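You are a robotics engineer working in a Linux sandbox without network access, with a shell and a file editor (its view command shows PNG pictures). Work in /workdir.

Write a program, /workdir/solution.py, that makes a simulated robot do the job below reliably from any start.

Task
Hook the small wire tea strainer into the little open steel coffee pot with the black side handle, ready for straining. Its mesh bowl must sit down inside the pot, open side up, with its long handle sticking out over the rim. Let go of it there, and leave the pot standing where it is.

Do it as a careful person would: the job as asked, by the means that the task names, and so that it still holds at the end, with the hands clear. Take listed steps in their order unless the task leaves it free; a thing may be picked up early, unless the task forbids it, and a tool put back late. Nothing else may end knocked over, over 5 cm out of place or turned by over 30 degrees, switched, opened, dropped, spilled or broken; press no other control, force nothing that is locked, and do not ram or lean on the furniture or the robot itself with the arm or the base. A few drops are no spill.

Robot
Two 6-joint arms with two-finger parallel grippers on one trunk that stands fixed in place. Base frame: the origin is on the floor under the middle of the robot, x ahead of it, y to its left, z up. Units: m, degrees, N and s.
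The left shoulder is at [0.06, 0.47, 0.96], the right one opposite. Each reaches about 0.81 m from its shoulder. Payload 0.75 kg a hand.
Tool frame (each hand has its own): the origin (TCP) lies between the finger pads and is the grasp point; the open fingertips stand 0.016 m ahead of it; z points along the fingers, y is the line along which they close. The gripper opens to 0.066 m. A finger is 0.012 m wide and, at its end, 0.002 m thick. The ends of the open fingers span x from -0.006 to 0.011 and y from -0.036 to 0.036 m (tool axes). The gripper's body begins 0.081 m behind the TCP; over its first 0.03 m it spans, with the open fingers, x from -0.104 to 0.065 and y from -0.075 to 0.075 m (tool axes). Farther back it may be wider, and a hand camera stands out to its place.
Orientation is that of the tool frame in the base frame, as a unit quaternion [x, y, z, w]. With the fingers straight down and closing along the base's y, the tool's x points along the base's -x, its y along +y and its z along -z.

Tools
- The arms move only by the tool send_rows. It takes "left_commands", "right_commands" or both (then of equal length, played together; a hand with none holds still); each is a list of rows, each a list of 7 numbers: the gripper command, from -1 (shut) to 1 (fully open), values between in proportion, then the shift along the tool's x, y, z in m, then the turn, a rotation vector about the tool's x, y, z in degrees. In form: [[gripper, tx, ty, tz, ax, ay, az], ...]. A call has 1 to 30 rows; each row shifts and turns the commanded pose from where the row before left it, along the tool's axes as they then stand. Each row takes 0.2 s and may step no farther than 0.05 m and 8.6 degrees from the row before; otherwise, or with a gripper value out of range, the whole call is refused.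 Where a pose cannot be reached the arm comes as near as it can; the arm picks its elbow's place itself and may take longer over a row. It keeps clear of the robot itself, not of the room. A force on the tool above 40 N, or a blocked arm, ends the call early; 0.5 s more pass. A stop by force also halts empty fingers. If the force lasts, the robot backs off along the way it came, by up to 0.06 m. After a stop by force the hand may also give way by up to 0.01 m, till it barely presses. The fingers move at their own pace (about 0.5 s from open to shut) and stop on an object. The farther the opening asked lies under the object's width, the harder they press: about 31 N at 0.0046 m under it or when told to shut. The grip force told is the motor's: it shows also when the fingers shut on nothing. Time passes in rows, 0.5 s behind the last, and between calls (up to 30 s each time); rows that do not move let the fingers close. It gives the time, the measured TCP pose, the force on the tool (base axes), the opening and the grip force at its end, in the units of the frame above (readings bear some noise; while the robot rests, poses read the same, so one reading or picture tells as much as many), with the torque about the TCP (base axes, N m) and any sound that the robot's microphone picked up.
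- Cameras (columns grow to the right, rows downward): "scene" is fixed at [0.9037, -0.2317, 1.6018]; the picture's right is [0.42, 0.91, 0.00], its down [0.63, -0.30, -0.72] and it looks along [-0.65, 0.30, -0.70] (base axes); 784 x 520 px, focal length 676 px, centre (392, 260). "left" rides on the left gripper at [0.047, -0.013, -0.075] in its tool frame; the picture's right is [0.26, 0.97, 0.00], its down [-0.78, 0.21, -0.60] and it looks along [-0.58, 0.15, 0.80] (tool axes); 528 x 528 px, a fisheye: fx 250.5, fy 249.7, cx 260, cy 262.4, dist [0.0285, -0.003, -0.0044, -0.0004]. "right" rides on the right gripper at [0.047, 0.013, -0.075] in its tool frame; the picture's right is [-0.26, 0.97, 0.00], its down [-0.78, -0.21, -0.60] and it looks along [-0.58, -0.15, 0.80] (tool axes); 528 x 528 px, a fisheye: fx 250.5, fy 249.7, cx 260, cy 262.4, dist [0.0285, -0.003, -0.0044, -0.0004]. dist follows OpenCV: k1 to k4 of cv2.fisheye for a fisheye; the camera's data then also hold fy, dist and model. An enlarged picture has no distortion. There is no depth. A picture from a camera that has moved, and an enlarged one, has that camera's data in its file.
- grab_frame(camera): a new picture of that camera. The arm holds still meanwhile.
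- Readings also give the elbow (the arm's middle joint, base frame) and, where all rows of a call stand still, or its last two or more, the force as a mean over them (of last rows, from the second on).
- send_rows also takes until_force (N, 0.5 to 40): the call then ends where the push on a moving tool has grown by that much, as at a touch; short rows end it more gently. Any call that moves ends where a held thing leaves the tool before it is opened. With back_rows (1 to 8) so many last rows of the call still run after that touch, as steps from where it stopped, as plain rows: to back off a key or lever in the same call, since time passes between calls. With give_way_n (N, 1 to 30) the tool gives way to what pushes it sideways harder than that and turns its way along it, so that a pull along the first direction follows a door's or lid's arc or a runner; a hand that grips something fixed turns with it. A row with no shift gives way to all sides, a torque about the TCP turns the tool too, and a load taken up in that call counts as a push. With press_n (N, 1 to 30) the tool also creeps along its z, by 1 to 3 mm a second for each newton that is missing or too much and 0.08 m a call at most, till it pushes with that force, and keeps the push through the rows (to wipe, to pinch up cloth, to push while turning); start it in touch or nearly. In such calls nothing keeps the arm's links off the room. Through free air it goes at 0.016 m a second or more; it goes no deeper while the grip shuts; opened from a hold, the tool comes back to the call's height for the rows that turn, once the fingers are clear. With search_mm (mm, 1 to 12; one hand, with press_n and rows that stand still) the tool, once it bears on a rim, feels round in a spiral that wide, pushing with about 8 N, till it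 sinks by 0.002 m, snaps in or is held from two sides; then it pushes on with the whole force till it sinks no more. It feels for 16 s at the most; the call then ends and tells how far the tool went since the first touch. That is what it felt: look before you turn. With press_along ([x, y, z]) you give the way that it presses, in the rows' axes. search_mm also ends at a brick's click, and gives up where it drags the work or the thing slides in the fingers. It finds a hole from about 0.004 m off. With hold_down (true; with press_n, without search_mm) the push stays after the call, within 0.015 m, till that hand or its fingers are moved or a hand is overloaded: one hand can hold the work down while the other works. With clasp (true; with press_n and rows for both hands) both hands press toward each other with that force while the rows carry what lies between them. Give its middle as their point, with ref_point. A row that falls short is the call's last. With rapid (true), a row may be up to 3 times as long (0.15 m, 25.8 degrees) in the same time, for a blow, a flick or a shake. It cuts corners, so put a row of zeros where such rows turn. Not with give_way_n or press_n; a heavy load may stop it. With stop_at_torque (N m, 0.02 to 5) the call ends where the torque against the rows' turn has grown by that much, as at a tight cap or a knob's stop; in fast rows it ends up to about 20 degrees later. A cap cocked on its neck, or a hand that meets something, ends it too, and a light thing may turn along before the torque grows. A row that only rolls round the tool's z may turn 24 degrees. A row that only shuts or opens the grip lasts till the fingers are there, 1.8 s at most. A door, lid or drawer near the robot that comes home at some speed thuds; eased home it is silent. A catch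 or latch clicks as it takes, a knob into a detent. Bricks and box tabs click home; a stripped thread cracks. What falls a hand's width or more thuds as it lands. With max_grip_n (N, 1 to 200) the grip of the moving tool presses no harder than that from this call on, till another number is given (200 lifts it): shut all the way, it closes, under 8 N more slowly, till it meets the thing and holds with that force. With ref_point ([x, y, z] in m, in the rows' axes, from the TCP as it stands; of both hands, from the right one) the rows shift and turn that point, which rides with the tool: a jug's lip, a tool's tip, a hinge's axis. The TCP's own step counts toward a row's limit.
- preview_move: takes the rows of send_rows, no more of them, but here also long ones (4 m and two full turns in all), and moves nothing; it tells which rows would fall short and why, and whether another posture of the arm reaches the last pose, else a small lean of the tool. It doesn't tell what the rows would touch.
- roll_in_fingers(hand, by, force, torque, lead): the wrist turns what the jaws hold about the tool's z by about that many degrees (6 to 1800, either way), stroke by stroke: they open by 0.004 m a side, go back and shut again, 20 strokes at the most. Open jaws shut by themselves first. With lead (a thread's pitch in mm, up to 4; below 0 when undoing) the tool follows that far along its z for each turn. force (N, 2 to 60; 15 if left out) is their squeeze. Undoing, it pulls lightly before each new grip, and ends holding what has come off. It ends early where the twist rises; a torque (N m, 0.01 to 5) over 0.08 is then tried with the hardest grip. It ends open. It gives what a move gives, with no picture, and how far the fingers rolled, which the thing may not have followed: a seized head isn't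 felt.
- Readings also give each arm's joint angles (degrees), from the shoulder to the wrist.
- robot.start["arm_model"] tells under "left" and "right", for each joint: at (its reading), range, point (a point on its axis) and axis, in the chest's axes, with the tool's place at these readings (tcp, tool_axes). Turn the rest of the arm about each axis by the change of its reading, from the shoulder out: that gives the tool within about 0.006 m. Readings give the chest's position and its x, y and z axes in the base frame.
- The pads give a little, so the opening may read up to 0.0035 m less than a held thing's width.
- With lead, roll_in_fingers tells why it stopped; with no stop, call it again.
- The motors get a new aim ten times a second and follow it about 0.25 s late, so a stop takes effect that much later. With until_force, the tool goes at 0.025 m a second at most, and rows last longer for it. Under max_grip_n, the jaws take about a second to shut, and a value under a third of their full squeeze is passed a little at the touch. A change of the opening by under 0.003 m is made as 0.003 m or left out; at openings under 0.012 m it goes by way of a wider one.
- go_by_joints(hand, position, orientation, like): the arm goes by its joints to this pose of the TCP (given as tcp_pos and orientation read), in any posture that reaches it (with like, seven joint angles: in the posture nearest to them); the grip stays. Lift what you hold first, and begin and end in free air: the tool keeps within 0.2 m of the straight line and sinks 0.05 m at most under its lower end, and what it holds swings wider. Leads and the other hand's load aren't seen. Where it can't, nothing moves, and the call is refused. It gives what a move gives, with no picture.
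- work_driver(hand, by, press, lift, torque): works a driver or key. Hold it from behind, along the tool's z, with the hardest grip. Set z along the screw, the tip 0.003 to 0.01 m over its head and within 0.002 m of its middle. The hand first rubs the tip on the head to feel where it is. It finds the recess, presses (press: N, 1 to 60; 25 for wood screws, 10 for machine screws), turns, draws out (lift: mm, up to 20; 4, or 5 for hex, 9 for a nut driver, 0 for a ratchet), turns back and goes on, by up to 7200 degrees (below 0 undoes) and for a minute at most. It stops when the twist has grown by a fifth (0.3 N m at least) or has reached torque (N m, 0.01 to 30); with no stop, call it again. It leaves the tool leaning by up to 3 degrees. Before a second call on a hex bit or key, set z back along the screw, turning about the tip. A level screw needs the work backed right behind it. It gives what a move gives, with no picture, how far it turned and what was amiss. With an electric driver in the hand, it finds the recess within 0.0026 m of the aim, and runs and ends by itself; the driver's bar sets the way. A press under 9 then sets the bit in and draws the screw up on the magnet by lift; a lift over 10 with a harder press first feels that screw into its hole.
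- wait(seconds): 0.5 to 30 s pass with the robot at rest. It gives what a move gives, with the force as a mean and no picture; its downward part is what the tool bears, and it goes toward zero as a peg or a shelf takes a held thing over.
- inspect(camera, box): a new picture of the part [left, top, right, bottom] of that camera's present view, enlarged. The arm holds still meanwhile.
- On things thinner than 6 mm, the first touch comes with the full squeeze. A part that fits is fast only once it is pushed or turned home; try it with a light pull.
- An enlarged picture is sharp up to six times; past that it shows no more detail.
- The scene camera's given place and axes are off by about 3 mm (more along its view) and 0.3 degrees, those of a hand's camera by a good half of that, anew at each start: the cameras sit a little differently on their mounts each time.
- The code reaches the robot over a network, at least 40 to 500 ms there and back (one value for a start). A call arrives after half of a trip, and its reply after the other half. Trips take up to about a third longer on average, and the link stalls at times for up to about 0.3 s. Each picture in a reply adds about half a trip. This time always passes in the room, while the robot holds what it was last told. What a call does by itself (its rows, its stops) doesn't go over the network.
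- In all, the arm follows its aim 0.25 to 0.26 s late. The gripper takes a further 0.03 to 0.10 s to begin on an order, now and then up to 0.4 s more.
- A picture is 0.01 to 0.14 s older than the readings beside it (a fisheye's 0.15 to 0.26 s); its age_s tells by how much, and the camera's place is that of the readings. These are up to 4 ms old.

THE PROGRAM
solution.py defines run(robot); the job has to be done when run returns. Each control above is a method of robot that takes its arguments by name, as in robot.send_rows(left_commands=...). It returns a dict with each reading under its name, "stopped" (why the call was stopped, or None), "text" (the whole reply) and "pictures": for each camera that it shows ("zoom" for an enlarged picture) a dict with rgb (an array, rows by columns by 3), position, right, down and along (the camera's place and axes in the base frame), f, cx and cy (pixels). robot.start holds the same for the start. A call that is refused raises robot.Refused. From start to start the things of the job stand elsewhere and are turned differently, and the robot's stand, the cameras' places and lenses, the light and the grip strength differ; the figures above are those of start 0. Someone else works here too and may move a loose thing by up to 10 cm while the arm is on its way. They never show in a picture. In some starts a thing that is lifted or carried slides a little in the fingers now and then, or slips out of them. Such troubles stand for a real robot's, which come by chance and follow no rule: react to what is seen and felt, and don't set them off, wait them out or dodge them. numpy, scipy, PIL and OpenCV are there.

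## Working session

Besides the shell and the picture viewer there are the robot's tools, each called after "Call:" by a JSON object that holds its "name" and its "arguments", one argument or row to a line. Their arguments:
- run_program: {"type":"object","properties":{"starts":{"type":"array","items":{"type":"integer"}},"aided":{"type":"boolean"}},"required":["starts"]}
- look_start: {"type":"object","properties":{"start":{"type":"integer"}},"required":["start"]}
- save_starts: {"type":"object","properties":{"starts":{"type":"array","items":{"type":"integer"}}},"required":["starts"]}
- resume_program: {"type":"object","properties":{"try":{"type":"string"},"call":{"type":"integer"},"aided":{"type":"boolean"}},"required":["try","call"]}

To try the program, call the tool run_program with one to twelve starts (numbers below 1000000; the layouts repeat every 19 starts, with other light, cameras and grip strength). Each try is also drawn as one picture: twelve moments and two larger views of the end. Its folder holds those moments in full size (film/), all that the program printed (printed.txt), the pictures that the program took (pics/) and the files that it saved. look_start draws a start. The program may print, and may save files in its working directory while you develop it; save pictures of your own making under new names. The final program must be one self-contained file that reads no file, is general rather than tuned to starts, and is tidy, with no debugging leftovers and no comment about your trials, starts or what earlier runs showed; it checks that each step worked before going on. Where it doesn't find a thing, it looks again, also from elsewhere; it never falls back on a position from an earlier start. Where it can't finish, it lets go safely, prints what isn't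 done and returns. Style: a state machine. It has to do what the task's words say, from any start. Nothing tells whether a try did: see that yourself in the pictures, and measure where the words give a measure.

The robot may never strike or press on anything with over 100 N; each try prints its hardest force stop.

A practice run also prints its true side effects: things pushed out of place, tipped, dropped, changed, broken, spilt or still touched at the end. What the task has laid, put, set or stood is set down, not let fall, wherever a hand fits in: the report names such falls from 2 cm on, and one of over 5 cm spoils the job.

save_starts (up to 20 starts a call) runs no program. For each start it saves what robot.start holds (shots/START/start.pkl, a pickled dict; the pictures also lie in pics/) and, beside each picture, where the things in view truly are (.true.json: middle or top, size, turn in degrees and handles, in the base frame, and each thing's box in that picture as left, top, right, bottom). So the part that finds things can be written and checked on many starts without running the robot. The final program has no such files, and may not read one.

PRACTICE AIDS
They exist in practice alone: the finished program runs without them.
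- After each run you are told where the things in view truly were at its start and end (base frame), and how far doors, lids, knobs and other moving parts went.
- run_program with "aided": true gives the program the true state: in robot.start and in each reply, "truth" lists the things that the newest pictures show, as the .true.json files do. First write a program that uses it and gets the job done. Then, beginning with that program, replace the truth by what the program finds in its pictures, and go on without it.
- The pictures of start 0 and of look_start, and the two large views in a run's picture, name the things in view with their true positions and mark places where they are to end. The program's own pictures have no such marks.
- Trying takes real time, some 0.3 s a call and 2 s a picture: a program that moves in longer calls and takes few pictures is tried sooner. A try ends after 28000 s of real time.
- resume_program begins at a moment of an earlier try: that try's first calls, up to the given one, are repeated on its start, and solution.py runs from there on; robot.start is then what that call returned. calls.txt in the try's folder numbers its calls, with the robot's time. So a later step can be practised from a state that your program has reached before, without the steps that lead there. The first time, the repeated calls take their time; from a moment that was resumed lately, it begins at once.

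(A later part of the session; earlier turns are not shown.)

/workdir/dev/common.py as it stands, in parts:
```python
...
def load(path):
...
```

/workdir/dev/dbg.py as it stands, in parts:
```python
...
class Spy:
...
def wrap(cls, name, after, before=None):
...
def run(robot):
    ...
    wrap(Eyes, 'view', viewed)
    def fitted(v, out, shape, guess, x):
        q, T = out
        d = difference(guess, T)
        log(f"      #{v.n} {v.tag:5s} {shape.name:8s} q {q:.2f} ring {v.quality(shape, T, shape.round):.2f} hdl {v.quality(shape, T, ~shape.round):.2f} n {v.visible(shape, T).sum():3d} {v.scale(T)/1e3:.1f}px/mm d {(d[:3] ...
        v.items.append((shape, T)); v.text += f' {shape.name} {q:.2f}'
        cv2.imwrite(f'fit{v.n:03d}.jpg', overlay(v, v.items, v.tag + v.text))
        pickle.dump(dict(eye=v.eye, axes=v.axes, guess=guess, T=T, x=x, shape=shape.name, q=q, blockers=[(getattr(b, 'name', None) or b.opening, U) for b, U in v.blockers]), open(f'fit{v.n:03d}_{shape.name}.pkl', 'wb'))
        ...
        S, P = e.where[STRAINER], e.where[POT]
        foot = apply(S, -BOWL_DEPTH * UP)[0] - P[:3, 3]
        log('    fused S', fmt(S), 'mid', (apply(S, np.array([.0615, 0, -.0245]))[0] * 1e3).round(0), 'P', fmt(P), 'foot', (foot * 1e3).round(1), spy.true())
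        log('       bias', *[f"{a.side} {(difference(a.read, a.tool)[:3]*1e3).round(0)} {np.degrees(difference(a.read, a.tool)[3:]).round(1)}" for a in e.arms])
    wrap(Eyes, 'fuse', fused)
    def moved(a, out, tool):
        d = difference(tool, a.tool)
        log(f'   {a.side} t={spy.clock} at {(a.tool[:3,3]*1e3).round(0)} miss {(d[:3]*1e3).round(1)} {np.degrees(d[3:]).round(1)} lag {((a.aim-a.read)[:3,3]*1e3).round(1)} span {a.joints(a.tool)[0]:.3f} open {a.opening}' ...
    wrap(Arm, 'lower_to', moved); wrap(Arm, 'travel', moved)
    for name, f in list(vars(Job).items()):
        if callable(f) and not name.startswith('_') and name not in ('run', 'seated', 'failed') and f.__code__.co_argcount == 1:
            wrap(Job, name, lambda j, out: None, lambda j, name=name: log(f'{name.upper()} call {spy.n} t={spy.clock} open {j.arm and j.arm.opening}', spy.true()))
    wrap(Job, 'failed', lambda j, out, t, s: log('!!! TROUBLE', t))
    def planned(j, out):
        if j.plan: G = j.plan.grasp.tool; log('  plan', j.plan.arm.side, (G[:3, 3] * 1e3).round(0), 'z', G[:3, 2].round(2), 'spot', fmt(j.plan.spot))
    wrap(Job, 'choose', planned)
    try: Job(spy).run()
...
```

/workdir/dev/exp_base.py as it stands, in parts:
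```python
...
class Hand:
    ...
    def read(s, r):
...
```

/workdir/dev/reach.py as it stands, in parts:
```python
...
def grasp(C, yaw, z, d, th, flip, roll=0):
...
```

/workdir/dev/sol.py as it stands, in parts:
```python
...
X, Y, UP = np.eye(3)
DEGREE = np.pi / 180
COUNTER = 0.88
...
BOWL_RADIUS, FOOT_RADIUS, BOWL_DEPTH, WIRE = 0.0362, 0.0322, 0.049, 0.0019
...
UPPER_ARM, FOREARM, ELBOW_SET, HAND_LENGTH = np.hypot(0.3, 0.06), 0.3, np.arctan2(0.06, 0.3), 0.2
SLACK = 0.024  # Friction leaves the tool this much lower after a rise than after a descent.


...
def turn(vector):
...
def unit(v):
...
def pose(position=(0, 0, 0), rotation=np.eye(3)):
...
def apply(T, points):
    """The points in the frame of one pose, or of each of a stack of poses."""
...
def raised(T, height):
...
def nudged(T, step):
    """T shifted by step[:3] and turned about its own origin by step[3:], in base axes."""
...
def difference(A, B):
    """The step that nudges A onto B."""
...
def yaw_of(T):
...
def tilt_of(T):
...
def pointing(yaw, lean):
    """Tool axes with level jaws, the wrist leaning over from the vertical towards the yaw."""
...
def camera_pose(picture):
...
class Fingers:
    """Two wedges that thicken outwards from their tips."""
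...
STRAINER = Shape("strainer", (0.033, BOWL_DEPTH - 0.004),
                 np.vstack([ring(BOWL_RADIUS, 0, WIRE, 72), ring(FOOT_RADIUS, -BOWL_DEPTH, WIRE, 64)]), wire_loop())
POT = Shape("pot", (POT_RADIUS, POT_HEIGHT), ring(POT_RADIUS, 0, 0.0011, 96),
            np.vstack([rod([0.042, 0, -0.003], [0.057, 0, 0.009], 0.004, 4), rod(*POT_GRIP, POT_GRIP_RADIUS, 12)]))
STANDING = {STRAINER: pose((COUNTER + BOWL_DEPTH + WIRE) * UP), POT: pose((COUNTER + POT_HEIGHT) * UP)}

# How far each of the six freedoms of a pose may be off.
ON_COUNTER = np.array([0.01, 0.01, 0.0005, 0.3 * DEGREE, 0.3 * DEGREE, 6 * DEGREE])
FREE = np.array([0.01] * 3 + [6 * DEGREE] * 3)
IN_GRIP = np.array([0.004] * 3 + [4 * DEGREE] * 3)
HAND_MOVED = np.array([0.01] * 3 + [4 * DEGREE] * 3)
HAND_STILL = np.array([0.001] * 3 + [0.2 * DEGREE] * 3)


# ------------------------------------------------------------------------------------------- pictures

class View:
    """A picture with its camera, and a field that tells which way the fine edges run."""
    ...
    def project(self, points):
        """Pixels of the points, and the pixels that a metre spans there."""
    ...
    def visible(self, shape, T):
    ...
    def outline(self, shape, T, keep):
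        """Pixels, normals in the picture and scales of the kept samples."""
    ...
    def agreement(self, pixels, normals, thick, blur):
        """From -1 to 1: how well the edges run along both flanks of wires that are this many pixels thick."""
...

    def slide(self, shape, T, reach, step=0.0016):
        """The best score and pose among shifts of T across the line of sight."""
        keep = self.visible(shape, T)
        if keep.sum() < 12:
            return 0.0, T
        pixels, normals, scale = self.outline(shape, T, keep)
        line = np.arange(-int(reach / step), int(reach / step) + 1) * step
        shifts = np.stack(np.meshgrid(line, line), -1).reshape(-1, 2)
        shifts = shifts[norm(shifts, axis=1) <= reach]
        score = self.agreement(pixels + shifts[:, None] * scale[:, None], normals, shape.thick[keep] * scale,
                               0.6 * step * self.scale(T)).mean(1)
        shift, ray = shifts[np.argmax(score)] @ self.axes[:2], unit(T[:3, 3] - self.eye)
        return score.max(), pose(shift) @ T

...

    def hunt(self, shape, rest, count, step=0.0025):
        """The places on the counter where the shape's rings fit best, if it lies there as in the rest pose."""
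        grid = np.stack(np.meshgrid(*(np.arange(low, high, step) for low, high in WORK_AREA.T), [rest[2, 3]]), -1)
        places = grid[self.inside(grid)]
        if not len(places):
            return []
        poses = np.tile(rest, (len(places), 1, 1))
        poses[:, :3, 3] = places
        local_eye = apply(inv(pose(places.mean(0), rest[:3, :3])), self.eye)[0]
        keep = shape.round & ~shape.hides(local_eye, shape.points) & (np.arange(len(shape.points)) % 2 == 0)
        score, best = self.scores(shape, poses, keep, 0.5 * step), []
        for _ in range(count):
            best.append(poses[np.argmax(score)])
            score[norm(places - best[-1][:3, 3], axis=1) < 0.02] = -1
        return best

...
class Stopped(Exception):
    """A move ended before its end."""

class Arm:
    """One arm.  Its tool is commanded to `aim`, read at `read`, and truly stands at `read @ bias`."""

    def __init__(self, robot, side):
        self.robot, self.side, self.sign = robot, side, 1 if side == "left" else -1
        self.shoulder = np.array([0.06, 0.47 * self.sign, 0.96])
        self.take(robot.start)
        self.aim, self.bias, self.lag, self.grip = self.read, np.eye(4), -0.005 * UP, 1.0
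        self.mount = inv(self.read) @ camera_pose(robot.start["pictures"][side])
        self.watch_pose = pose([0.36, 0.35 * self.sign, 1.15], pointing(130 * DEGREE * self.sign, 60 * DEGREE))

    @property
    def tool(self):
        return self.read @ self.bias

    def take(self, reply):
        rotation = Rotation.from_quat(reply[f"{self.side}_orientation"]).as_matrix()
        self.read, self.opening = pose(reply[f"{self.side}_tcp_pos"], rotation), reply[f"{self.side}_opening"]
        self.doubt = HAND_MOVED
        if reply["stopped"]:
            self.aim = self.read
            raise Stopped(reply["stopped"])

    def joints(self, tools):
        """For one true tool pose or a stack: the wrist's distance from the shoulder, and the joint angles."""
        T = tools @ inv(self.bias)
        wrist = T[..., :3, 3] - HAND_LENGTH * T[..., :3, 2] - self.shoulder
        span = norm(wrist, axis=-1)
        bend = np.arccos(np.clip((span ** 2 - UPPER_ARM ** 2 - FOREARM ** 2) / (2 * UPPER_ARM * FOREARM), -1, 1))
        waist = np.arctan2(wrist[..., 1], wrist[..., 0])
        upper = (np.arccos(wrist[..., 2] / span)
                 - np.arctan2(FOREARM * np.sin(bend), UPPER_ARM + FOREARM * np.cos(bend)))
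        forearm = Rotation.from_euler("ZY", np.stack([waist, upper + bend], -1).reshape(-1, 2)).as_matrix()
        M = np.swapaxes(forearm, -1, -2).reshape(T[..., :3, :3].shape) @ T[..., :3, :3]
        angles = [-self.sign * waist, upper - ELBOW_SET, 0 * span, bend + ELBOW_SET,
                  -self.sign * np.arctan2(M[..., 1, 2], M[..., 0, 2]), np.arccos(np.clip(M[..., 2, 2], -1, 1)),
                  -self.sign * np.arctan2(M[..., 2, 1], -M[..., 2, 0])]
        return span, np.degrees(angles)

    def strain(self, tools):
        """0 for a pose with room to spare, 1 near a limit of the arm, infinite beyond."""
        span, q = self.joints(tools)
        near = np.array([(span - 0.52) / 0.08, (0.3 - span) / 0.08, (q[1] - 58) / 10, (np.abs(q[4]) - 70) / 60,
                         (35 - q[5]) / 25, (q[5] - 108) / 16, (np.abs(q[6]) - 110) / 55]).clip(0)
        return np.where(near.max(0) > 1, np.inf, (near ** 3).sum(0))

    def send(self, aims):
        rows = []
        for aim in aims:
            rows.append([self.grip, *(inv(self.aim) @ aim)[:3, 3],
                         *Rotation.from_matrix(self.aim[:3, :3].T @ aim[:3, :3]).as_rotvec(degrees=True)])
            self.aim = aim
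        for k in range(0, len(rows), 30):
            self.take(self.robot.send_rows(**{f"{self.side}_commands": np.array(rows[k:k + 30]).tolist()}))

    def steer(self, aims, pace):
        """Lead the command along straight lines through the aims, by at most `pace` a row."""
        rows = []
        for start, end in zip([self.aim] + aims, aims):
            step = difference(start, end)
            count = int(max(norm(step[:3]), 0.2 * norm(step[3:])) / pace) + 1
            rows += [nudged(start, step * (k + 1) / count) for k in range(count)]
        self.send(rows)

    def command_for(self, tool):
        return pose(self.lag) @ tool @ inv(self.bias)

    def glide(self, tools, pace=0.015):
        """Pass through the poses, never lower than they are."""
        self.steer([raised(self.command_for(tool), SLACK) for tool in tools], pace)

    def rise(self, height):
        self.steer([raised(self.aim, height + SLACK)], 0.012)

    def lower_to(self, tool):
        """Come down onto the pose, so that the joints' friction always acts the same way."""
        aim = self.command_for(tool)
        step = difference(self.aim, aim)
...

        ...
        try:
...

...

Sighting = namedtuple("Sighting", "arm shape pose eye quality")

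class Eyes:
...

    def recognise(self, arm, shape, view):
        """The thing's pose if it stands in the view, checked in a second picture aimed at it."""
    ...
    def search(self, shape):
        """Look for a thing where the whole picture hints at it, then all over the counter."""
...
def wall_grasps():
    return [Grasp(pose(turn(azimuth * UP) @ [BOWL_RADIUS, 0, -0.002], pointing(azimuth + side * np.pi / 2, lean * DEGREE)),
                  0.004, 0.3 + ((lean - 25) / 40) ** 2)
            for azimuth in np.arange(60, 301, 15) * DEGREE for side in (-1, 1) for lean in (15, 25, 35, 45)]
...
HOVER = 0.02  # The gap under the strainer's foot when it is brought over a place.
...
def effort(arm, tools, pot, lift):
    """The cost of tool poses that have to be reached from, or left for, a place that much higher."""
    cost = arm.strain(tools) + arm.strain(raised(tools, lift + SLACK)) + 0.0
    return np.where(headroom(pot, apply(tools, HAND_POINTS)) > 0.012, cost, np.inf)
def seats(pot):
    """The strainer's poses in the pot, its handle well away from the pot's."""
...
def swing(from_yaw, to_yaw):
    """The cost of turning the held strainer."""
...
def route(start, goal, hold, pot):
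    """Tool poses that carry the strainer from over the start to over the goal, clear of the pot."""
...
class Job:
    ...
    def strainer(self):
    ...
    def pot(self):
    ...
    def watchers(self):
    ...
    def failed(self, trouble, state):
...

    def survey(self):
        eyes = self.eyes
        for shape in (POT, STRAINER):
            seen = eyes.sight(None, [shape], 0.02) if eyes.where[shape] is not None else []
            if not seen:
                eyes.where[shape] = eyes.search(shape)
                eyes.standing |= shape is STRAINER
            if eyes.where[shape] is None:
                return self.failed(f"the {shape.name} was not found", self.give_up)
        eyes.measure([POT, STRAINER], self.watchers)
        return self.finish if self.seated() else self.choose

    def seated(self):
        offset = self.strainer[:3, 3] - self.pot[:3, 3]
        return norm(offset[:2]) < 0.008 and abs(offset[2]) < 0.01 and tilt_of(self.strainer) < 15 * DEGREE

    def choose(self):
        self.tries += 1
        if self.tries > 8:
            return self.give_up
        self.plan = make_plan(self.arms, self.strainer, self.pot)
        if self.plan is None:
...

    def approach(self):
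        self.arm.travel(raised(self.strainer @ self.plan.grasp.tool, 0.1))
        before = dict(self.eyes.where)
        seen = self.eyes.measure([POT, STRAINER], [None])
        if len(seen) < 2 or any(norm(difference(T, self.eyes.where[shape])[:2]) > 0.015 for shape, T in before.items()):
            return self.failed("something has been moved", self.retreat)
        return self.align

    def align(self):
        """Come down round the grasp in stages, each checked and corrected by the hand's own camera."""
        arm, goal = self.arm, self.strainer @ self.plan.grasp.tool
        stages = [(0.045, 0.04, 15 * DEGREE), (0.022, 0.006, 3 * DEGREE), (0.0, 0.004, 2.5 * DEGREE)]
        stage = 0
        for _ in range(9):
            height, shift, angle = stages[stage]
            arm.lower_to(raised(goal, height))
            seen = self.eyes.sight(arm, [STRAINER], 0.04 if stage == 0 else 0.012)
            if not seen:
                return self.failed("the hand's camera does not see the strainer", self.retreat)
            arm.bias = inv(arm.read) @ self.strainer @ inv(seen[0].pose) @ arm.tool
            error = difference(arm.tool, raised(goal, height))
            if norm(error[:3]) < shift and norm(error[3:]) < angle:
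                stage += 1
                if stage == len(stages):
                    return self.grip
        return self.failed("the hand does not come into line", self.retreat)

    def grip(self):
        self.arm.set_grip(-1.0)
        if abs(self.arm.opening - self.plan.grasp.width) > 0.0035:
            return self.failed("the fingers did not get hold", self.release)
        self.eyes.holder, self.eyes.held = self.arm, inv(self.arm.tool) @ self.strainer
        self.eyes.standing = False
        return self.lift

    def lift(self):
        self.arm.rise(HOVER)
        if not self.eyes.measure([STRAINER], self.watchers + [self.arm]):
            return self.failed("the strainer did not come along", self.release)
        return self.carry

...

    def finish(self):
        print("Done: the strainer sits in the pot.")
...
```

View /tmp/a.png

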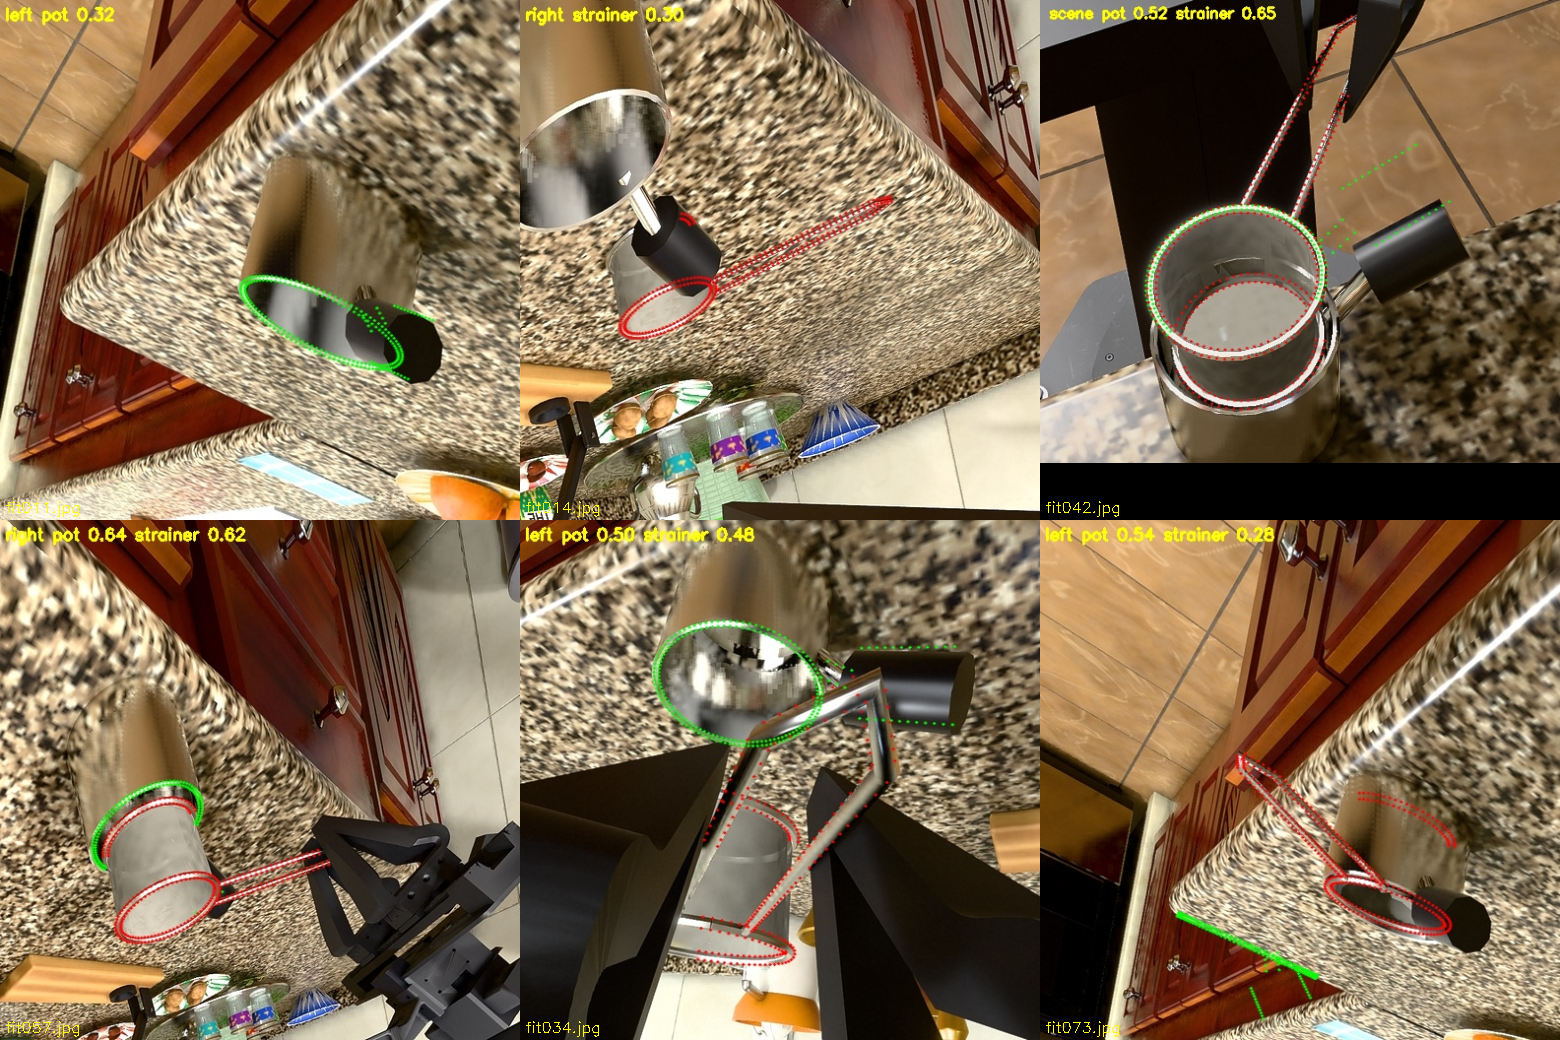

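```bash
cd /workdir/dev; python3 - <<'E'
import re
s = open('sol.py').read()
def between(a, b, new):
    global s
    i = s.index(a); j = s.index(b, i)
    s = s[:i] + new + s[j:]
s = s.replace("SLACK = 0.024  # Friction leaves the tool this much lower after a rise than after a descent.\n", "")
between("# How far each of the six", "# -----", '''# How far each of the six freedoms of a pose may be off.
ON_COUNTER = np.array([0.01, 0.01, 0.0003, 0.2 * DEGREE, 0.2 * DEGREE, 6 * DEGREE])
UNMOVED = np.array([0.001, 0.001, 0.0003, 0.2 * DEGREE, 0.2 * DEGREE, 2 * DEGREE])
FREE = np.array([0.01] * 3 + [6 * DEGREE] * 3)
IN_GRIP = np.array([0.004] * 3 + [4 * DEGREE] * 3)
HAND_MOVED = np.array([0.012] * 3 + [4 * DEGREE] * 3)
HAND_STILL = np.array([0.002] * 3 + [0.3 * DEGREE] * 3)


''')
between("    def slide(self", "    def hunt(self", '''    def slide(self, shape, T, reach):
        """The best score and pose among shifts of the shape's outline across the picture."""
        keep, step = self.visible(shape, T), max(0.0014, reach / 45)
        if keep.sum() < 12:
            return 0.0, T
        pixels, normals, scale = self.outline(shape, T, keep)
        line = np.arange(-int(reach / step), int(reach / step) + 1) * step
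        shifts = np.stack(np.meshgrid(line, line), -1).reshape(-1, 2)
        shifts = shifts[norm(shifts, axis=1) <= reach] * self.scale(T)
        score = self.agreement(pixels + shifts[:, None], normals, shape.thick[keep] * scale, 0.6 * step * self.scale(T)).mean(1)
        ray = T[:3, 3] - self.eye
        found = ray + shifts[np.argmax(score)] @ self.axes[:2] / self.project(T[:3, 3])[1]
        return score.max(), pose(self.eye, turn(np.cross(unit(ray), unit(found)))) @ pose(-self.eye) @ T

    def leverage(self, shape, T, keep):
        """How far each kept sample moves across its wire, as seen from here, when the pose is nudged."""
        points = apply(T, shape.points[keep])
        across = unit(np.cross(points - self.eye, shape.tangents[keep] @ T[:3, :3].T))
        across *= np.sign((across @ self.axes[:2].T * self.outline(shape, T, keep)[1]).sum(1))[:, None]
        return np.hstack([across, np.cross(points - T[:3, 3], across)])

    def refine(self, shape, T, spread, part=True):
        """Pull the shape onto the edges; spread tells how far each of the six freedoms may go."""
        total, stiff = np.zeros(6), np.diag(1 / spread ** 2)
        for width in (0.002, 0.0014, 0.001, 0.0007, 0.0006):
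            keep = self.visible(shape, T) & part
            if keep.sum() < 12:
                break
            (pixels, normals, scale), J = self.outline(shape, T, keep), self.leverage(shape, T, keep)
            offsets = np.linspace(-3.5, 3.5, 43) * width
            probes = pixels[:, None] + (offsets * scale[:, None])[..., None] * normals[:, None]
            fit = self.agreement(probes, normals[:, None], (shape.thick[keep] * scale)[:, None], 0.3 * width * np.median(scale))
            liking = np.exp(6 * gaussian_filter1d(fit, 1.2, axis=0))
            step = np.zeros(6)
            for _ in range(12):
                window = np.exp(-0.5 * ((offsets - (J @ step)[:, None]) / width) ** 2)
                share = window * liking / (window * (liking + 4)).sum(1, keepdims=True).clip(1e-9)
                weight = share.sum(1) / (3 * width) ** 2
                aim = (share @ offsets) / share.sum(1).clip(1e-9)
                step = np.linalg.solve(J.T @ (weight[:, None] * J) + stiff, J.T @ (weight * aim) - stiff @ total)
            T, total = nudged(T, step), total + step
        return T

    def locate(self, shape, guess, reach, spread):
        """The best quality and pose of a thing that is expected within reach of the guess."""
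        guesses = [guess]
        if reach:
            swings = np.vstack([np.zeros(6), np.diag(spread)[3:] * 0.8, np.diag(spread)[3:] * -0.8])
            slid = sorted((self.slide(shape, nudged(guess, swing), reach) for swing in swings), key=first)
            guesses += [T for _, T in slid[-2:]]
        fits = [self.refine(shape, T, spread) for T in guesses]
        return max(((self.quality(shape, T), T) for T in fits), key=first)

    def sharpness(self, shape, T):
        """The matrix that turns an error of a fitted pose into multiples of what this picture can tell."""
        keep = self.visible(shape, T)
        (pixels, normals, scale), J = self.outline(shape, T, keep), self.leverage(shape, T, keep)
        fit = self.agreement(pixels[None], normals, shape.thick[keep] * scale, 0.0004 * self.scale(T))[0].clip(0)
        weight = fit / ((2.5 / scale) ** 2 + (0.3 * shape.thick[keep]) ** 2)
        ray = np.r_[T[:3, 3] - self.eye, 0, 0, 0]
        floor = np.diag(np.array([0.0003] * 3 + [0.7 * DEGREE] * 3) ** 2) + 0.008 ** 2 * np.outer(ray, ray)
        return inv(np.linalg.cholesky(inv(J.T @ (weight[:, None] * J) + np.diag(0.1 / FREE ** 2)) + floor))

''')
between("class Arm:", "# -----", '''class Arm:
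    """One arm.  Its tool is commanded to `aim`, read at `read`, and truly stands at `read @ bias`."""

    def __init__(self, robot, side):
        self.robot, self.side, self.sign = robot, side, 1 if side == "left" else -1
        self.shoulder = np.array([0.06, 0.47 * self.sign, 0.96])
        self.take(robot.start)
        self.aim, self.bias, self.trim, self.grip = self.read, np.eye(4), np.zeros(7), 1.0
        self.mount = inv(self.read) @ camera_pose(robot.start["pictures"][side])
        self.watch_pose = pose([0.36, 0.34 * self.sign, 1.23], pointing(128 * DEGREE * self.sign, 50 * DEGREE))

    @property
    def tool(self):
        return self.read @ self.bias

    def take(self, reply):
        rotation = Rotation.from_quat(reply[f"{self.side}_orientation"]).as_matrix()
        self.read, self.opening = pose(reply[f"{self.side}_tcp_pos"], rotation), reply[f"{self.side}_opening"]
        self.doubt = HAND_MOVED
        if reply["stopped"]:
            self.aim = self.read
            raise Stopped(reply["stopped"])

    def wrist(self, tools):
        """The wrist's place from the shoulder, for one true tool pose or a stack."""
        T = tools @ inv(self.bias)
        return T[..., :3, 3] - HAND_LENGTH * T[..., :3, 2] - self.shoulder

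    def joints(self, tools):
        """The seven joint readings in degrees, along the first axis, for one true tool pose or a stack."""
        wrist, R = self.wrist(tools), (tools @ inv(self.bias))[..., :3, :3]
        span = norm(wrist, axis=-1)
        bend = np.arccos(np.clip((span ** 2 - UPPER_ARM ** 2 - FOREARM ** 2) / (2 * UPPER_ARM * FOREARM), -1, 0.998))
        waist = np.arctan2(wrist[..., 1], wrist[..., 0])
        upper = np.arccos(wrist[..., 2] / span) - np.arctan2(FOREARM * np.sin(bend), UPPER_ARM + FOREARM * np.cos(bend))
        forearm = Rotation.from_euler("ZY", np.stack([waist, upper + bend], -1).reshape(-1, 2))
        M = forearm.inv().as_matrix().reshape(R.shape) @ R
        return np.degrees([-self.sign * waist, upper - ELBOW_SET, 0 * span, bend + ELBOW_SET,
                           -self.sign * np.arctan2(M[..., 1, 2], M[..., 0, 2]), np.arccos(np.clip(M[..., 2, 2], -1, 1)),
                           -self.sign * np.arctan2(M[..., 2, 1], -M[..., 2, 0])])

    def reading(self, joints):
        """The tool pose that is read at these joint readings."""
        waist, shoulder, _, elbow, twist, bend, roll = np.radians(joints)
        upper = turn(-self.sign * waist * UP) @ turn((shoulder + ELBOW_SET) * Y)
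        fore = upper @ turn((elbow - ELBOW_SET) * Y)
        R = fore @ turn(-self.sign * twist * UP) @ turn(bend * Y) @ turn(-self.sign * roll * UP)
        return pose(self.shoulder + UPPER_ARM * upper[:, 2] + FOREARM * fore[:, 2] + HAND_LENGTH * R[:, 2], R)

    def strain(self, tools):
        """0 for a pose with room to spare, 1 near a limit of the arm, infinite beyond."""
        span, q = norm(self.wrist(tools), axis=-1), self.joints(tools)
        near = np.array([(span - 0.52) / 0.08, (0.3 - span) / 0.08, (q[1] - 58) / 10, (np.abs(q[4]) - 70) / 60,
                         (35 - q[5]) / 25, (q[5] - 108) / 16, (np.abs(q[6]) - 110) / 55]).clip(0)
        return np.where(near.max(0) > 1, np.inf, (near ** 3).sum(0))

    def lead(self, tool, way):
        """How far each joint's command has to run ahead against friction and sag, if it moves that way (-1 to 1)."""
        reach = norm(self.wrist(tool)[:2])
        forward = np.array([0.16, 0.45 - 1.5 * reach, 0, -0.05, 0.2, 0.1, 0])
        backward = np.array([-0.17, -0.35 - 4.6 * reach, 0, -0.8, -0.16, -0.4, 0])
        return (forward + backward) / 2 + way * (forward - backward) / 2 + self.trim

    def send(self, aims):
        rows = []
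        for aim in aims:
            step = difference(self.aim, aim)
            count = int(max(norm(step[:3]) / 0.045, norm(step[3:]) / (8 * DEGREE))) + 1
            for _ in range(count):
                axes = self.aim[:3, :3].T
                rows.append([self.grip, *(axes @ step[:3] / count), *np.degrees(axes @ step[3:] / count)])
                self.aim = nudged(self.aim, step / count)
        for k in range(0, len(rows), 30):
            self.take(self.robot.send_rows(**{f"{self.side}_commands": np.array(rows[k:k + 30]).tolist()}))

    def follow(self, tools, pace):
        """Lead the tool along straight lines through the poses, by about `pace` a row."""
        aims, reached, way = [], self.joints(self.tool), np.zeros(7)
        for start, end in zip([self.tool] + tools, tools):
            step = difference(start, end)
            count = int(max(norm(step[:3]), 0.2 * norm(step[3:])) / pace) + 1
            for k in range(count):
                tool = nudged(start, step * (k + 1) / count)
                joints = self.joints(tool)
                moves = np.abs(joints - reached) > 0.08
                way, reached = np.where(moves, np.sign(joints - reached), way), np.where(moves, joints, reached)
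                aims.append(self.reading(joints + self.lead(tool, way)))
        self.send(aims + [aims[-1]] * 2 + [self.reading(joints + self.lead(tool, 0))])
        self.trim = np.clip(self.trim + 0.4 * (joints - self.joints(self.tool)), -1, 1)

    def travel(self, tool):
        """A long move through free air."""
        joints, self.trim = self.joints(tool), np.zeros(7)
        aim = self.reading(joints + self.lead(tool, 0))
        try:
            reply = self.robot.go_by_joints(hand=self.side, position=aim[:3, 3].tolist(), like=joints.tolist(),
                                            orientation=Rotation.from_matrix(aim[:3, :3]).as_quat().tolist())
        except self.robot.Refused:
            return self.follow([tool], 0.02)
        self.aim = aim
        self.take(reply)

    def set_grip(self, grip):
        self.grip = grip
        self.send([self.aim] * 5)


''')
between("Sighting = ", "    def recognise(", '''Sighting = namedtuple("Sighting", "arm shape pose sharpness")


class Eyes:
    """Keeps track of where the things are.  A camera is named by its arm, the fixed one by None."""

    def __init__(self, robot, arms):
        self.robot, self.arms = robot, arms
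        self.where = {STRAINER: None, POT: None}
        self.doubt = {STRAINER: ON_COUNTER, POT: ON_COUNTER}
        self.holder, self.held = None, None

    def view(self, arm, points, margin):
        """An enlarged picture of the points and a margin round them; None if they are out of sight."""
        whole = self.robot.start["pictures"][arm.side if arm else "scene"]
        c = apply(inv(arm.tool @ arm.mount if arm else camera_pose(whole)), points)
        off_axis = np.arctan2(norm(c[:, :2], axis=1), c[:, 2]).clip(0, 1.4)
        pixels = unit(c[:, :2]) * (off_axis if arm else np.tan(off_axis))[:, None] * whole["f"] + [whole["cx"], whole["cy"]]
        size = np.array(whole["rgb"].shape[1::-1])
        if ((pixels < 0) | (pixels > size)).any(1).mean() > 0.8:
            return None
        pad = margin * whole["f"] / np.median(norm(c, axis=1))
        low, high = np.maximum(pixels.min(0) - pad, 0), np.minimum(pixels.max(0) + pad, size)
        half = size / 2 * np.clip(((high - low) / size).max(), 1 / 6, 0.7)
        middle = np.clip((low + high) / 2, half, size - half)
        box = [int(edge) for edge in (*(middle - half), *(middle + half))]
        picture = self.robot.inspect(camera=arm.side if arm else "scene", box=box)["pictures"]["zoom"]
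        if arm:
            arm.read = camera_pose(picture) @ inv(arm.mount)
        view = View(picture, arm.tool @ inv(arm.read) if arm else np.eye(4))
        view.blockers = [(Fingers(each.opening), each.tool) for each in self.arms]
        return view

    def sight(self, arm, reaches):
        """In one picture of one camera, look for each thing within its reach of where it is expected."""
        parts = [apply(self.where[shape], shape.points[shape.points[:, 0] < 0.1]) for shape in reaches]
        view = self.view(arm, np.vstack(parts), 0.7 * max(reaches.values()) + 0.006)
        if view is None:
            return []
        blockers, sightings = view.blockers, []
        poses = {shape: T for shape, T in self.where.items() if T is not None}
        for shape, reach in reaches.items():
            view.blockers = blockers + list(poses.items())
            quality, T = view.locate(shape, poses[shape], reach, FREE)
            if quality > 0.28 and view.visible(shape, T).sum() > 50:
                poses[shape] = T
                sightings.append(Sighting(arm, shape, T, view.sharpness(shape, T)))
        return sightings

    def measure(self, reaches, cameras):
        """Look at the things with the cameras and bring all into agreement; returns what was seen."""
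        if self.holder:
            self.where[STRAINER] = self.holder.tool @ self.held
        near = norm(self.where[STRAINER][:2, 3] - self.where[POT][:2, 3]) < 0.08
        groups = [reaches] if near else [{shape: reach} for shape, reach in reaches.items()]
        sightings = [seen for arm, group in product(cameras, groups) for seen in self.sight(arm, group)]
        self.fuse(sightings)
        return sightings

    def take_bearings(self, arm):
        """Learn from the pot, or else the strainer, how a resting hand's camera truly points."""
        for shape in (POT, STRAINER):
            distance = norm(self.where[shape][:3, 3] - arm.tool[:3, 3])
            seen = self.sight(arm, {shape: 0.16 * distance}) if arm.doubt is HAND_MOVED else []
            if seen:
                self.fuse(seen)
                arm.doubt = HAND_STILL

    def fuse(self, sightings):
        """Move the things and the hands so that they fit the sightings best."""
        before = {**self.where, **{arm: arm.tool for arm in self.arms}}
        doubt = {**self.doubt, **{arm: arm.doubt for arm in self.arms}}

        def placed(steps):
            return {key: nudged(T, step) for (key, T), step in zip(before.items(), steps.reshape(-1, 6))}

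        def misfits(steps):
            now = placed(steps)
            expected = {**before, STRAINER: now[self.holder] @ self.held} if self.holder else before
            out = [difference(expected[key], now[key]) / doubt[key] for key in now]
            for seen in sightings:
                shift = before[seen.arm] @ inv(now[seen.arm]) if seen.arm else np.eye(4)
                out.append(seen.sharpness @ difference(seen.pose, shift @ now[seen.shape]))
            return np.concatenate(out)

        after = placed(least_squares(misfits, np.zeros(6 * len(before)), loss="soft_l1", f_scale=2, x_scale=0.01).x)
        self.where = {shape: after[shape] for shape in self.where}
        for arm in self.arms:
            arm.bias = inv(arm.read) @ after[arm]
        if self.holder:
            self.held = inv(self.holder.tool) @ self.where[STRAINER]

    def stand(self, shape, T):
        """Note that the thing stands on the counter at about this pose."""
        self.where[shape] = pose([*T[:2, 3], 0], turn(yaw_of(T) * UP)) @ STANDING[shape]
        self.doubt[shape] = ON_COUNTER

    def confirm(self, shape):
        """Whether the fixed camera shows the thing about where it is expected; corrects that place."""
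        seen = self.sight(None, {shape: 0.012})
        if seen:
            self.doubt[shape] = ON_COUNTER
            self.fuse(seen)
            self.doubt[shape] = UNMOVED
        return bool(seen)

''')
s = s.replace("raised(tools, lift + SLACK)) + 0.0", "raised(tools, lift))")
between("    def survey(self):", "    def seated(", '''    def survey(self):
        eyes = self.eyes
        for shape in (POT, STRAINER):
            if eyes.where[shape] is None or not eyes.confirm(shape):
                eyes.where[shape] = None
                T = eyes.search(shape)
                if T is None:
                    return self.failed(f"the {shape.name} was not found", self.give_up)
                eyes.stand(shape, T)
                eyes.doubt[shape] = UNMOVED
        return self.choose

    def verify(self):
        self.eyes.doubt[STRAINER] = FREE
        seen = self.eyes.measure({STRAINER: 0.012, POT: 0}, self.watchers)
        if self.seated() and any(each.shape is STRAINER for each in seen):
            return self.finish
        self.eyes.where[STRAINER] = None
        return self.failed("the strainer did not stay in the pot", self.park)

''')
between("    def approach(self):", "    def finish(", '''    def approach(self):
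        self.eyes.take_bearings(self.watchers[1])
        self.eyes.measure({POT: 0, STRAINER: 0.02}, self.watchers[1:])
        self.arm.travel(raised(self.strainer @ self.plan.grasp.tool, 0.1))
        if not (self.eyes.confirm(POT) and self.eyes.confirm(STRAINER)):
            return self.failed("something has been moved", self.retreat)
        return self.align

    def align(self):
        """Come down round the grasp in stages, each checked and corrected by the hand's own camera."""
        arm, goal = self.arm, self.strainer @ self.plan.grasp.tool
        stages = [(0.05, 0.04, 15 * DEGREE), (0.025, 0.006, 3 * DEGREE), (0.0, 0.004, 2.5 * DEGREE)]
        stage = 0
        for _ in range(9):
            height, shift, angle = stages[stage]
            arm.follow([raised(goal, height)], 0.008)
            seen = self.eyes.sight(arm, {STRAINER: 0.04 if stage == 0 else 0.01})
            if not seen:
                return self.failed("the hand's camera does not see the strainer", self.retreat)
            arm.bias = inv(arm.read) @ self.strainer @ inv(seen[0].pose) @ arm.tool
            error = difference(arm.tool, raised(goal, height))
            if norm(error[:3]) < shift and norm(error[3:]) < angle:
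                stage += 1
                if stage == len(stages):
                    return self.grip
        return self.failed("the hand does not come into line", self.retreat)

    def grip(self):
        self.arm.set_grip(-1.0)
        if abs(self.arm.opening - self.plan.grasp.width) > 0.004:
            return self.failed("the fingers did not get hold", self.release)
        self.eyes.holder, self.eyes.held = self.arm, inv(self.arm.tool) @ self.strainer
        self.eyes.doubt[STRAINER] = IN_GRIP
        return self.lift

    def lift(self):
        self.arm.follow([raised(self.arm.tool, HOVER)], 0.008)
        if not self.eyes.measure({STRAINER: 0.02}, self.watchers + [self.arm]):
            return self.failed("the strainer did not come along", self.release)
        return self.carry

    def carry(self):
        hold = inv(self.eyes.held)
        if self.plan.spot is None:
            ends = seats(self.pot)
            cost = effort(self.arm, ends @ hold, self.pot, BOWL_DEPTH + HOVER) + swing(yaw_of(self.strainer), yaw_of(ends))
            self.goal = ends[np.argmin(cost)]
        else:
            self.goal = self.plan.spot
        self.arm.follow(route(self.strainer, self.goal, hold, self.pot), 0.015)
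        return self.insert if self.plan.spot is None else self.set_down

    def insert(self):
        """Lower the bowl in stages, each checked against the pot's rim from several sides."""
        stages = [(BOWL_DEPTH + HOVER, 0.005), (BOWL_DEPTH + 0.008, 0.002), (0.03, 0.003), (0.007, 0.004)]
        stage = 0
        self.eyes.measure({STRAINER: 0.025, POT: 0.01}, self.watchers + [self.arm])
        for _ in range(12):
            height, tolerance = stages[stage]
            level = tilt_of(self.strainer) < 2.5 * DEGREE or stage > 1
            axes, depth = (self.strainer if level else self.goal)[:3, :3], min(height, BOWL_DEPTH)
            goal = pose(self.pot[:3, 3] + (height - depth) * UP + depth * axes[:, 2], axes)
            self.arm.follow([goal @ inv(self.eyes.held)], 0.007)
            self.eyes.measure({STRAINER: 0.012, POT: 0}, self.watchers)
            middle = apply(self.strainer, -depth * UP)[0]
            if norm(middle[:2] - self.pot[:2, 3]) < tolerance and tilt_of(self.strainer) < 5 * DEGREE:
                stage += 1
                if stage == len(stages):
                    return self.release
        return self.failed("the bowl does not come into line with the pot", self.release)

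    def set_down(self):
        for height in (0.018, 0.003):
            self.eyes.measure({STRAINER: 0.025}, self.watchers)
            self.arm.follow([raised(self.goal, height) @ inv(self.eyes.held)], 0.007)
        self.eyes.stand(STRAINER, self.goal)
        return self.release

    def release(self):
        self.eyes.holder = None
        self.arm.set_grip(1.0)
        return self.retreat

    def retreat(self):
        self.arm.follow([raised(self.arm.tool, max(COUNTER + 0.15 - self.arm.tool[2, 3], 0))], 0.012)
        self.arm.travel(self.arm.watch_pose)
        over_pot = norm(self.strainer[:2, 3] - self.pot[:2, 3]) < 0.03
        return self.verify if over_pot else self.park

''')
s = s.replace("                  0.004, 0.3 +", "                  0.006, 0.3 +")
open('sol.py', 'w').write(s)
d = open('dbg.py').read()
d = d.replace("def fitted(v, out, shape, guess, x):", "def fitted(v, out, shape, guess, *x):")
d = d.replace("    def moved(a, out, tool):\n", "    def moved(a, out, tool, *x):\n        if isinstance(tool, list): tool = tool[-1]\n")
d = d.replace("lag {((a.aim-a.read)[:3,3]*1e3).round(1)} span {a.joints(a.tool)[0]:.3f}", "trim {a.trim.round(1)} span {norm(a.wrist(a.tool)):.3f}").replace("wrap(Arm, 'lower_to', moved)", "wrap(Arm, 'follow', moved)")
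d = d.replace("""f"| true S {a and (a['centre'], a['yaw'], a['tilt'])} P {b and (b['centre'], b['tilt'])}\"""", """f"| true S {a and (a['centre'], a['yaw'], a['tilt'])} P {b and (b['centre'], b['yaw'], b['tilt'])}\"""")
open('dbg.py', 'w').write(d)
E
cat > ../solution.py <<'E'
import sys
sys.path.insert(0, '/workdir/dev')
from dbg import run
E
python3 - <<'E'
import sys; sys.path.insert(0,'/workdir/dev')
from common import *
from sol import *
class R:
    start = pickle.load(open('/workdir/shots/0/start.pkl', 'rb'))
for side in ('left','right'):
    a=Arm(R,side); print(difference(a.reading(a.joints(a.watch_pose)),a.watch_pose).round(6), a.joints(a.watch_pose).round(0))
E
```

```text
[0. 0. 0. 0. 0. 0.] [  3. -26.   0.  96.  37.  76. -48.]
[ 0. -0.  0. -0.  0. -0.] [  3. -26.   0.  96.  37.  76. -48.]
```

Call:
{"name": "run_program", "arguments": {
  "starts": [0,9,11,14],
  "aided": true
}}

```text
start 0: the program ran to its end; ended at 58 s after 46 calls; force stops 0; side effects: none; picture: runs/010_start0/film.png
truly, at the start (base frame, m): tea strainer middle [0.515, 0.118, 0.906], turned 155.0 degrees; coffee pot top [0.481, -0.117, 0.884], turned 86.0 degrees; little coffee pot middle [0.483, -0.086, 0.931], turned 86.0 degrees
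truly, at the end (base frame, m): tea strainer middle [0.435, -0.073, 0.923], turned 136.0 degrees; coffee pot top [0.481, -0.117, 0.884], turned 86.0 degrees; little coffee pot middle [0.483, -0.086, 0.931], turned 86.0 degrees
truly, parts that move: nutcracker lever turns from -50 (shut) to 18 (open) degrees: -49.9 at the start, -49.9 to -49.9 on the way, -49.9 at the end; cutlery drawer slides from 0 (shut) to 350 (open) mm: 0 at the start, 0 to 0 on the way, 0 at the end; spoon drawer slides from 0 (shut) to 350 (open) mm: 0 at the start, 0 to 0 on the way, 0 at the end
Done: the strainer sits in the pot.

start 9: the program ran to its end; ended at 97 s after 74 calls; force stops 0; side effects: none; picture: runs/010_start9/film.png
truly, at the start (base frame, m): tea strainer middle [0.625, 0.174, 0.906], turned 76.0 degrees; little coffee pot middle [0.498, -0.055, 0.931], turned -162.0 degrees
truly, at the end (base frame, m): tea strainer middle [0.496, 0.009, 0.924], turned 121.0 degrees; coffee pot top [0.528, -0.045, 0.884], turned -162.0 degrees; little coffee pot middle [0.498, -0.054, 0.931], turned -162.0 degrees
truly, parts that move: nutcracker lever turns from -50 (shut) to 18 (open) degrees: -49.9 at the start, -49.9 to -49.9 on the way, -49.9 at the end; cutlery drawer slides from 0 (shut) to 350 (open) mm: 0 at the start, 0 to 0 on the way, 0 at the end; scale needle turns from 0 (shut) to 360 (open) degrees: -0 at the start, -0 to -0 on the way, -0 at the end; spoon drawer slides from 0 (shut) to 350 (open) mm: 0 at the start, 0 to 0 on the way, 0 at the end
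Done: the strainer sits in the pot.

start 11: the program ran to its end; ended at 54 s after 46 calls; force stops 0; side effects: none; picture: runs/010_start11/film.png
truly, at the start (base frame, m): tea strainer middle [0.49, 0.217, 0.906], turned 147.0 degrees; little coffee pot middle [0.588, -0.108, 0.931], turned -128.0 degrees
truly, at the end (base frame, m): tea strainer middle [0.56, -0.041, 0.923], turned 138.0 degrees; little coffee pot middle [0.588, -0.108, 0.931], turned -128.0 degrees
truly, parts that move: nutcracker lever turns from -50 (shut) to 18 (open) degrees: -49.9 at the start, -49.9 to -49.9 on the way, -49.9 at the end; cutlery drawer slides from 0 (shut) to 350 (open) mm: 0 at the start, 0 to 0 on the way, 0 at the end; spoon drawer slides from 0 (shut) to 350 (open) mm: 0 at the start, 0 to 0 on the way, 0 at the end
Done: the strainer sits in the pot.

start 14: the program ran to its end; ended at 68 s after 50 calls; force stops 0; side effects: none; picture: runs/010_start14/film.png
truly, at the start (base frame, m): tea strainer middle [0.549, 0.188, 0.906], turned 109.0 degrees; little coffee pot middle [0.505, -0.058, 0.931], turned 114.0 degrees
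truly, at the end (base frame, m): tea strainer middle [0.457, -0.069, 0.923], turned 162.0 degrees; coffee pot top [0.518, -0.087, 0.884], turned 114.0 degrees; nutcracker lever middle [0.74, 0.234, 1.054], turned to -49.9 degrees (shut -50.0, open 18.0); little coffee pot middle [0.505, -0.058, 0.931], turned 114.0 degrees
truly, parts that move: nutcracker lever turns from -50 (shut) to 18 (open) degrees: -49.9 at the start, -49.9 to -49.9 on the way, -49.9 at the end; cutlery drawer slides from 0 (shut) to 350 (open) mm: 0 at the start, 0 to 0 on the way, 0 at the end; spoon drawer slides from 0 (shut) to 350 (open) mm: 0 at the start, 0 to 0 on the way, 0 at the end
Done: the strainer sits in the pot.
```

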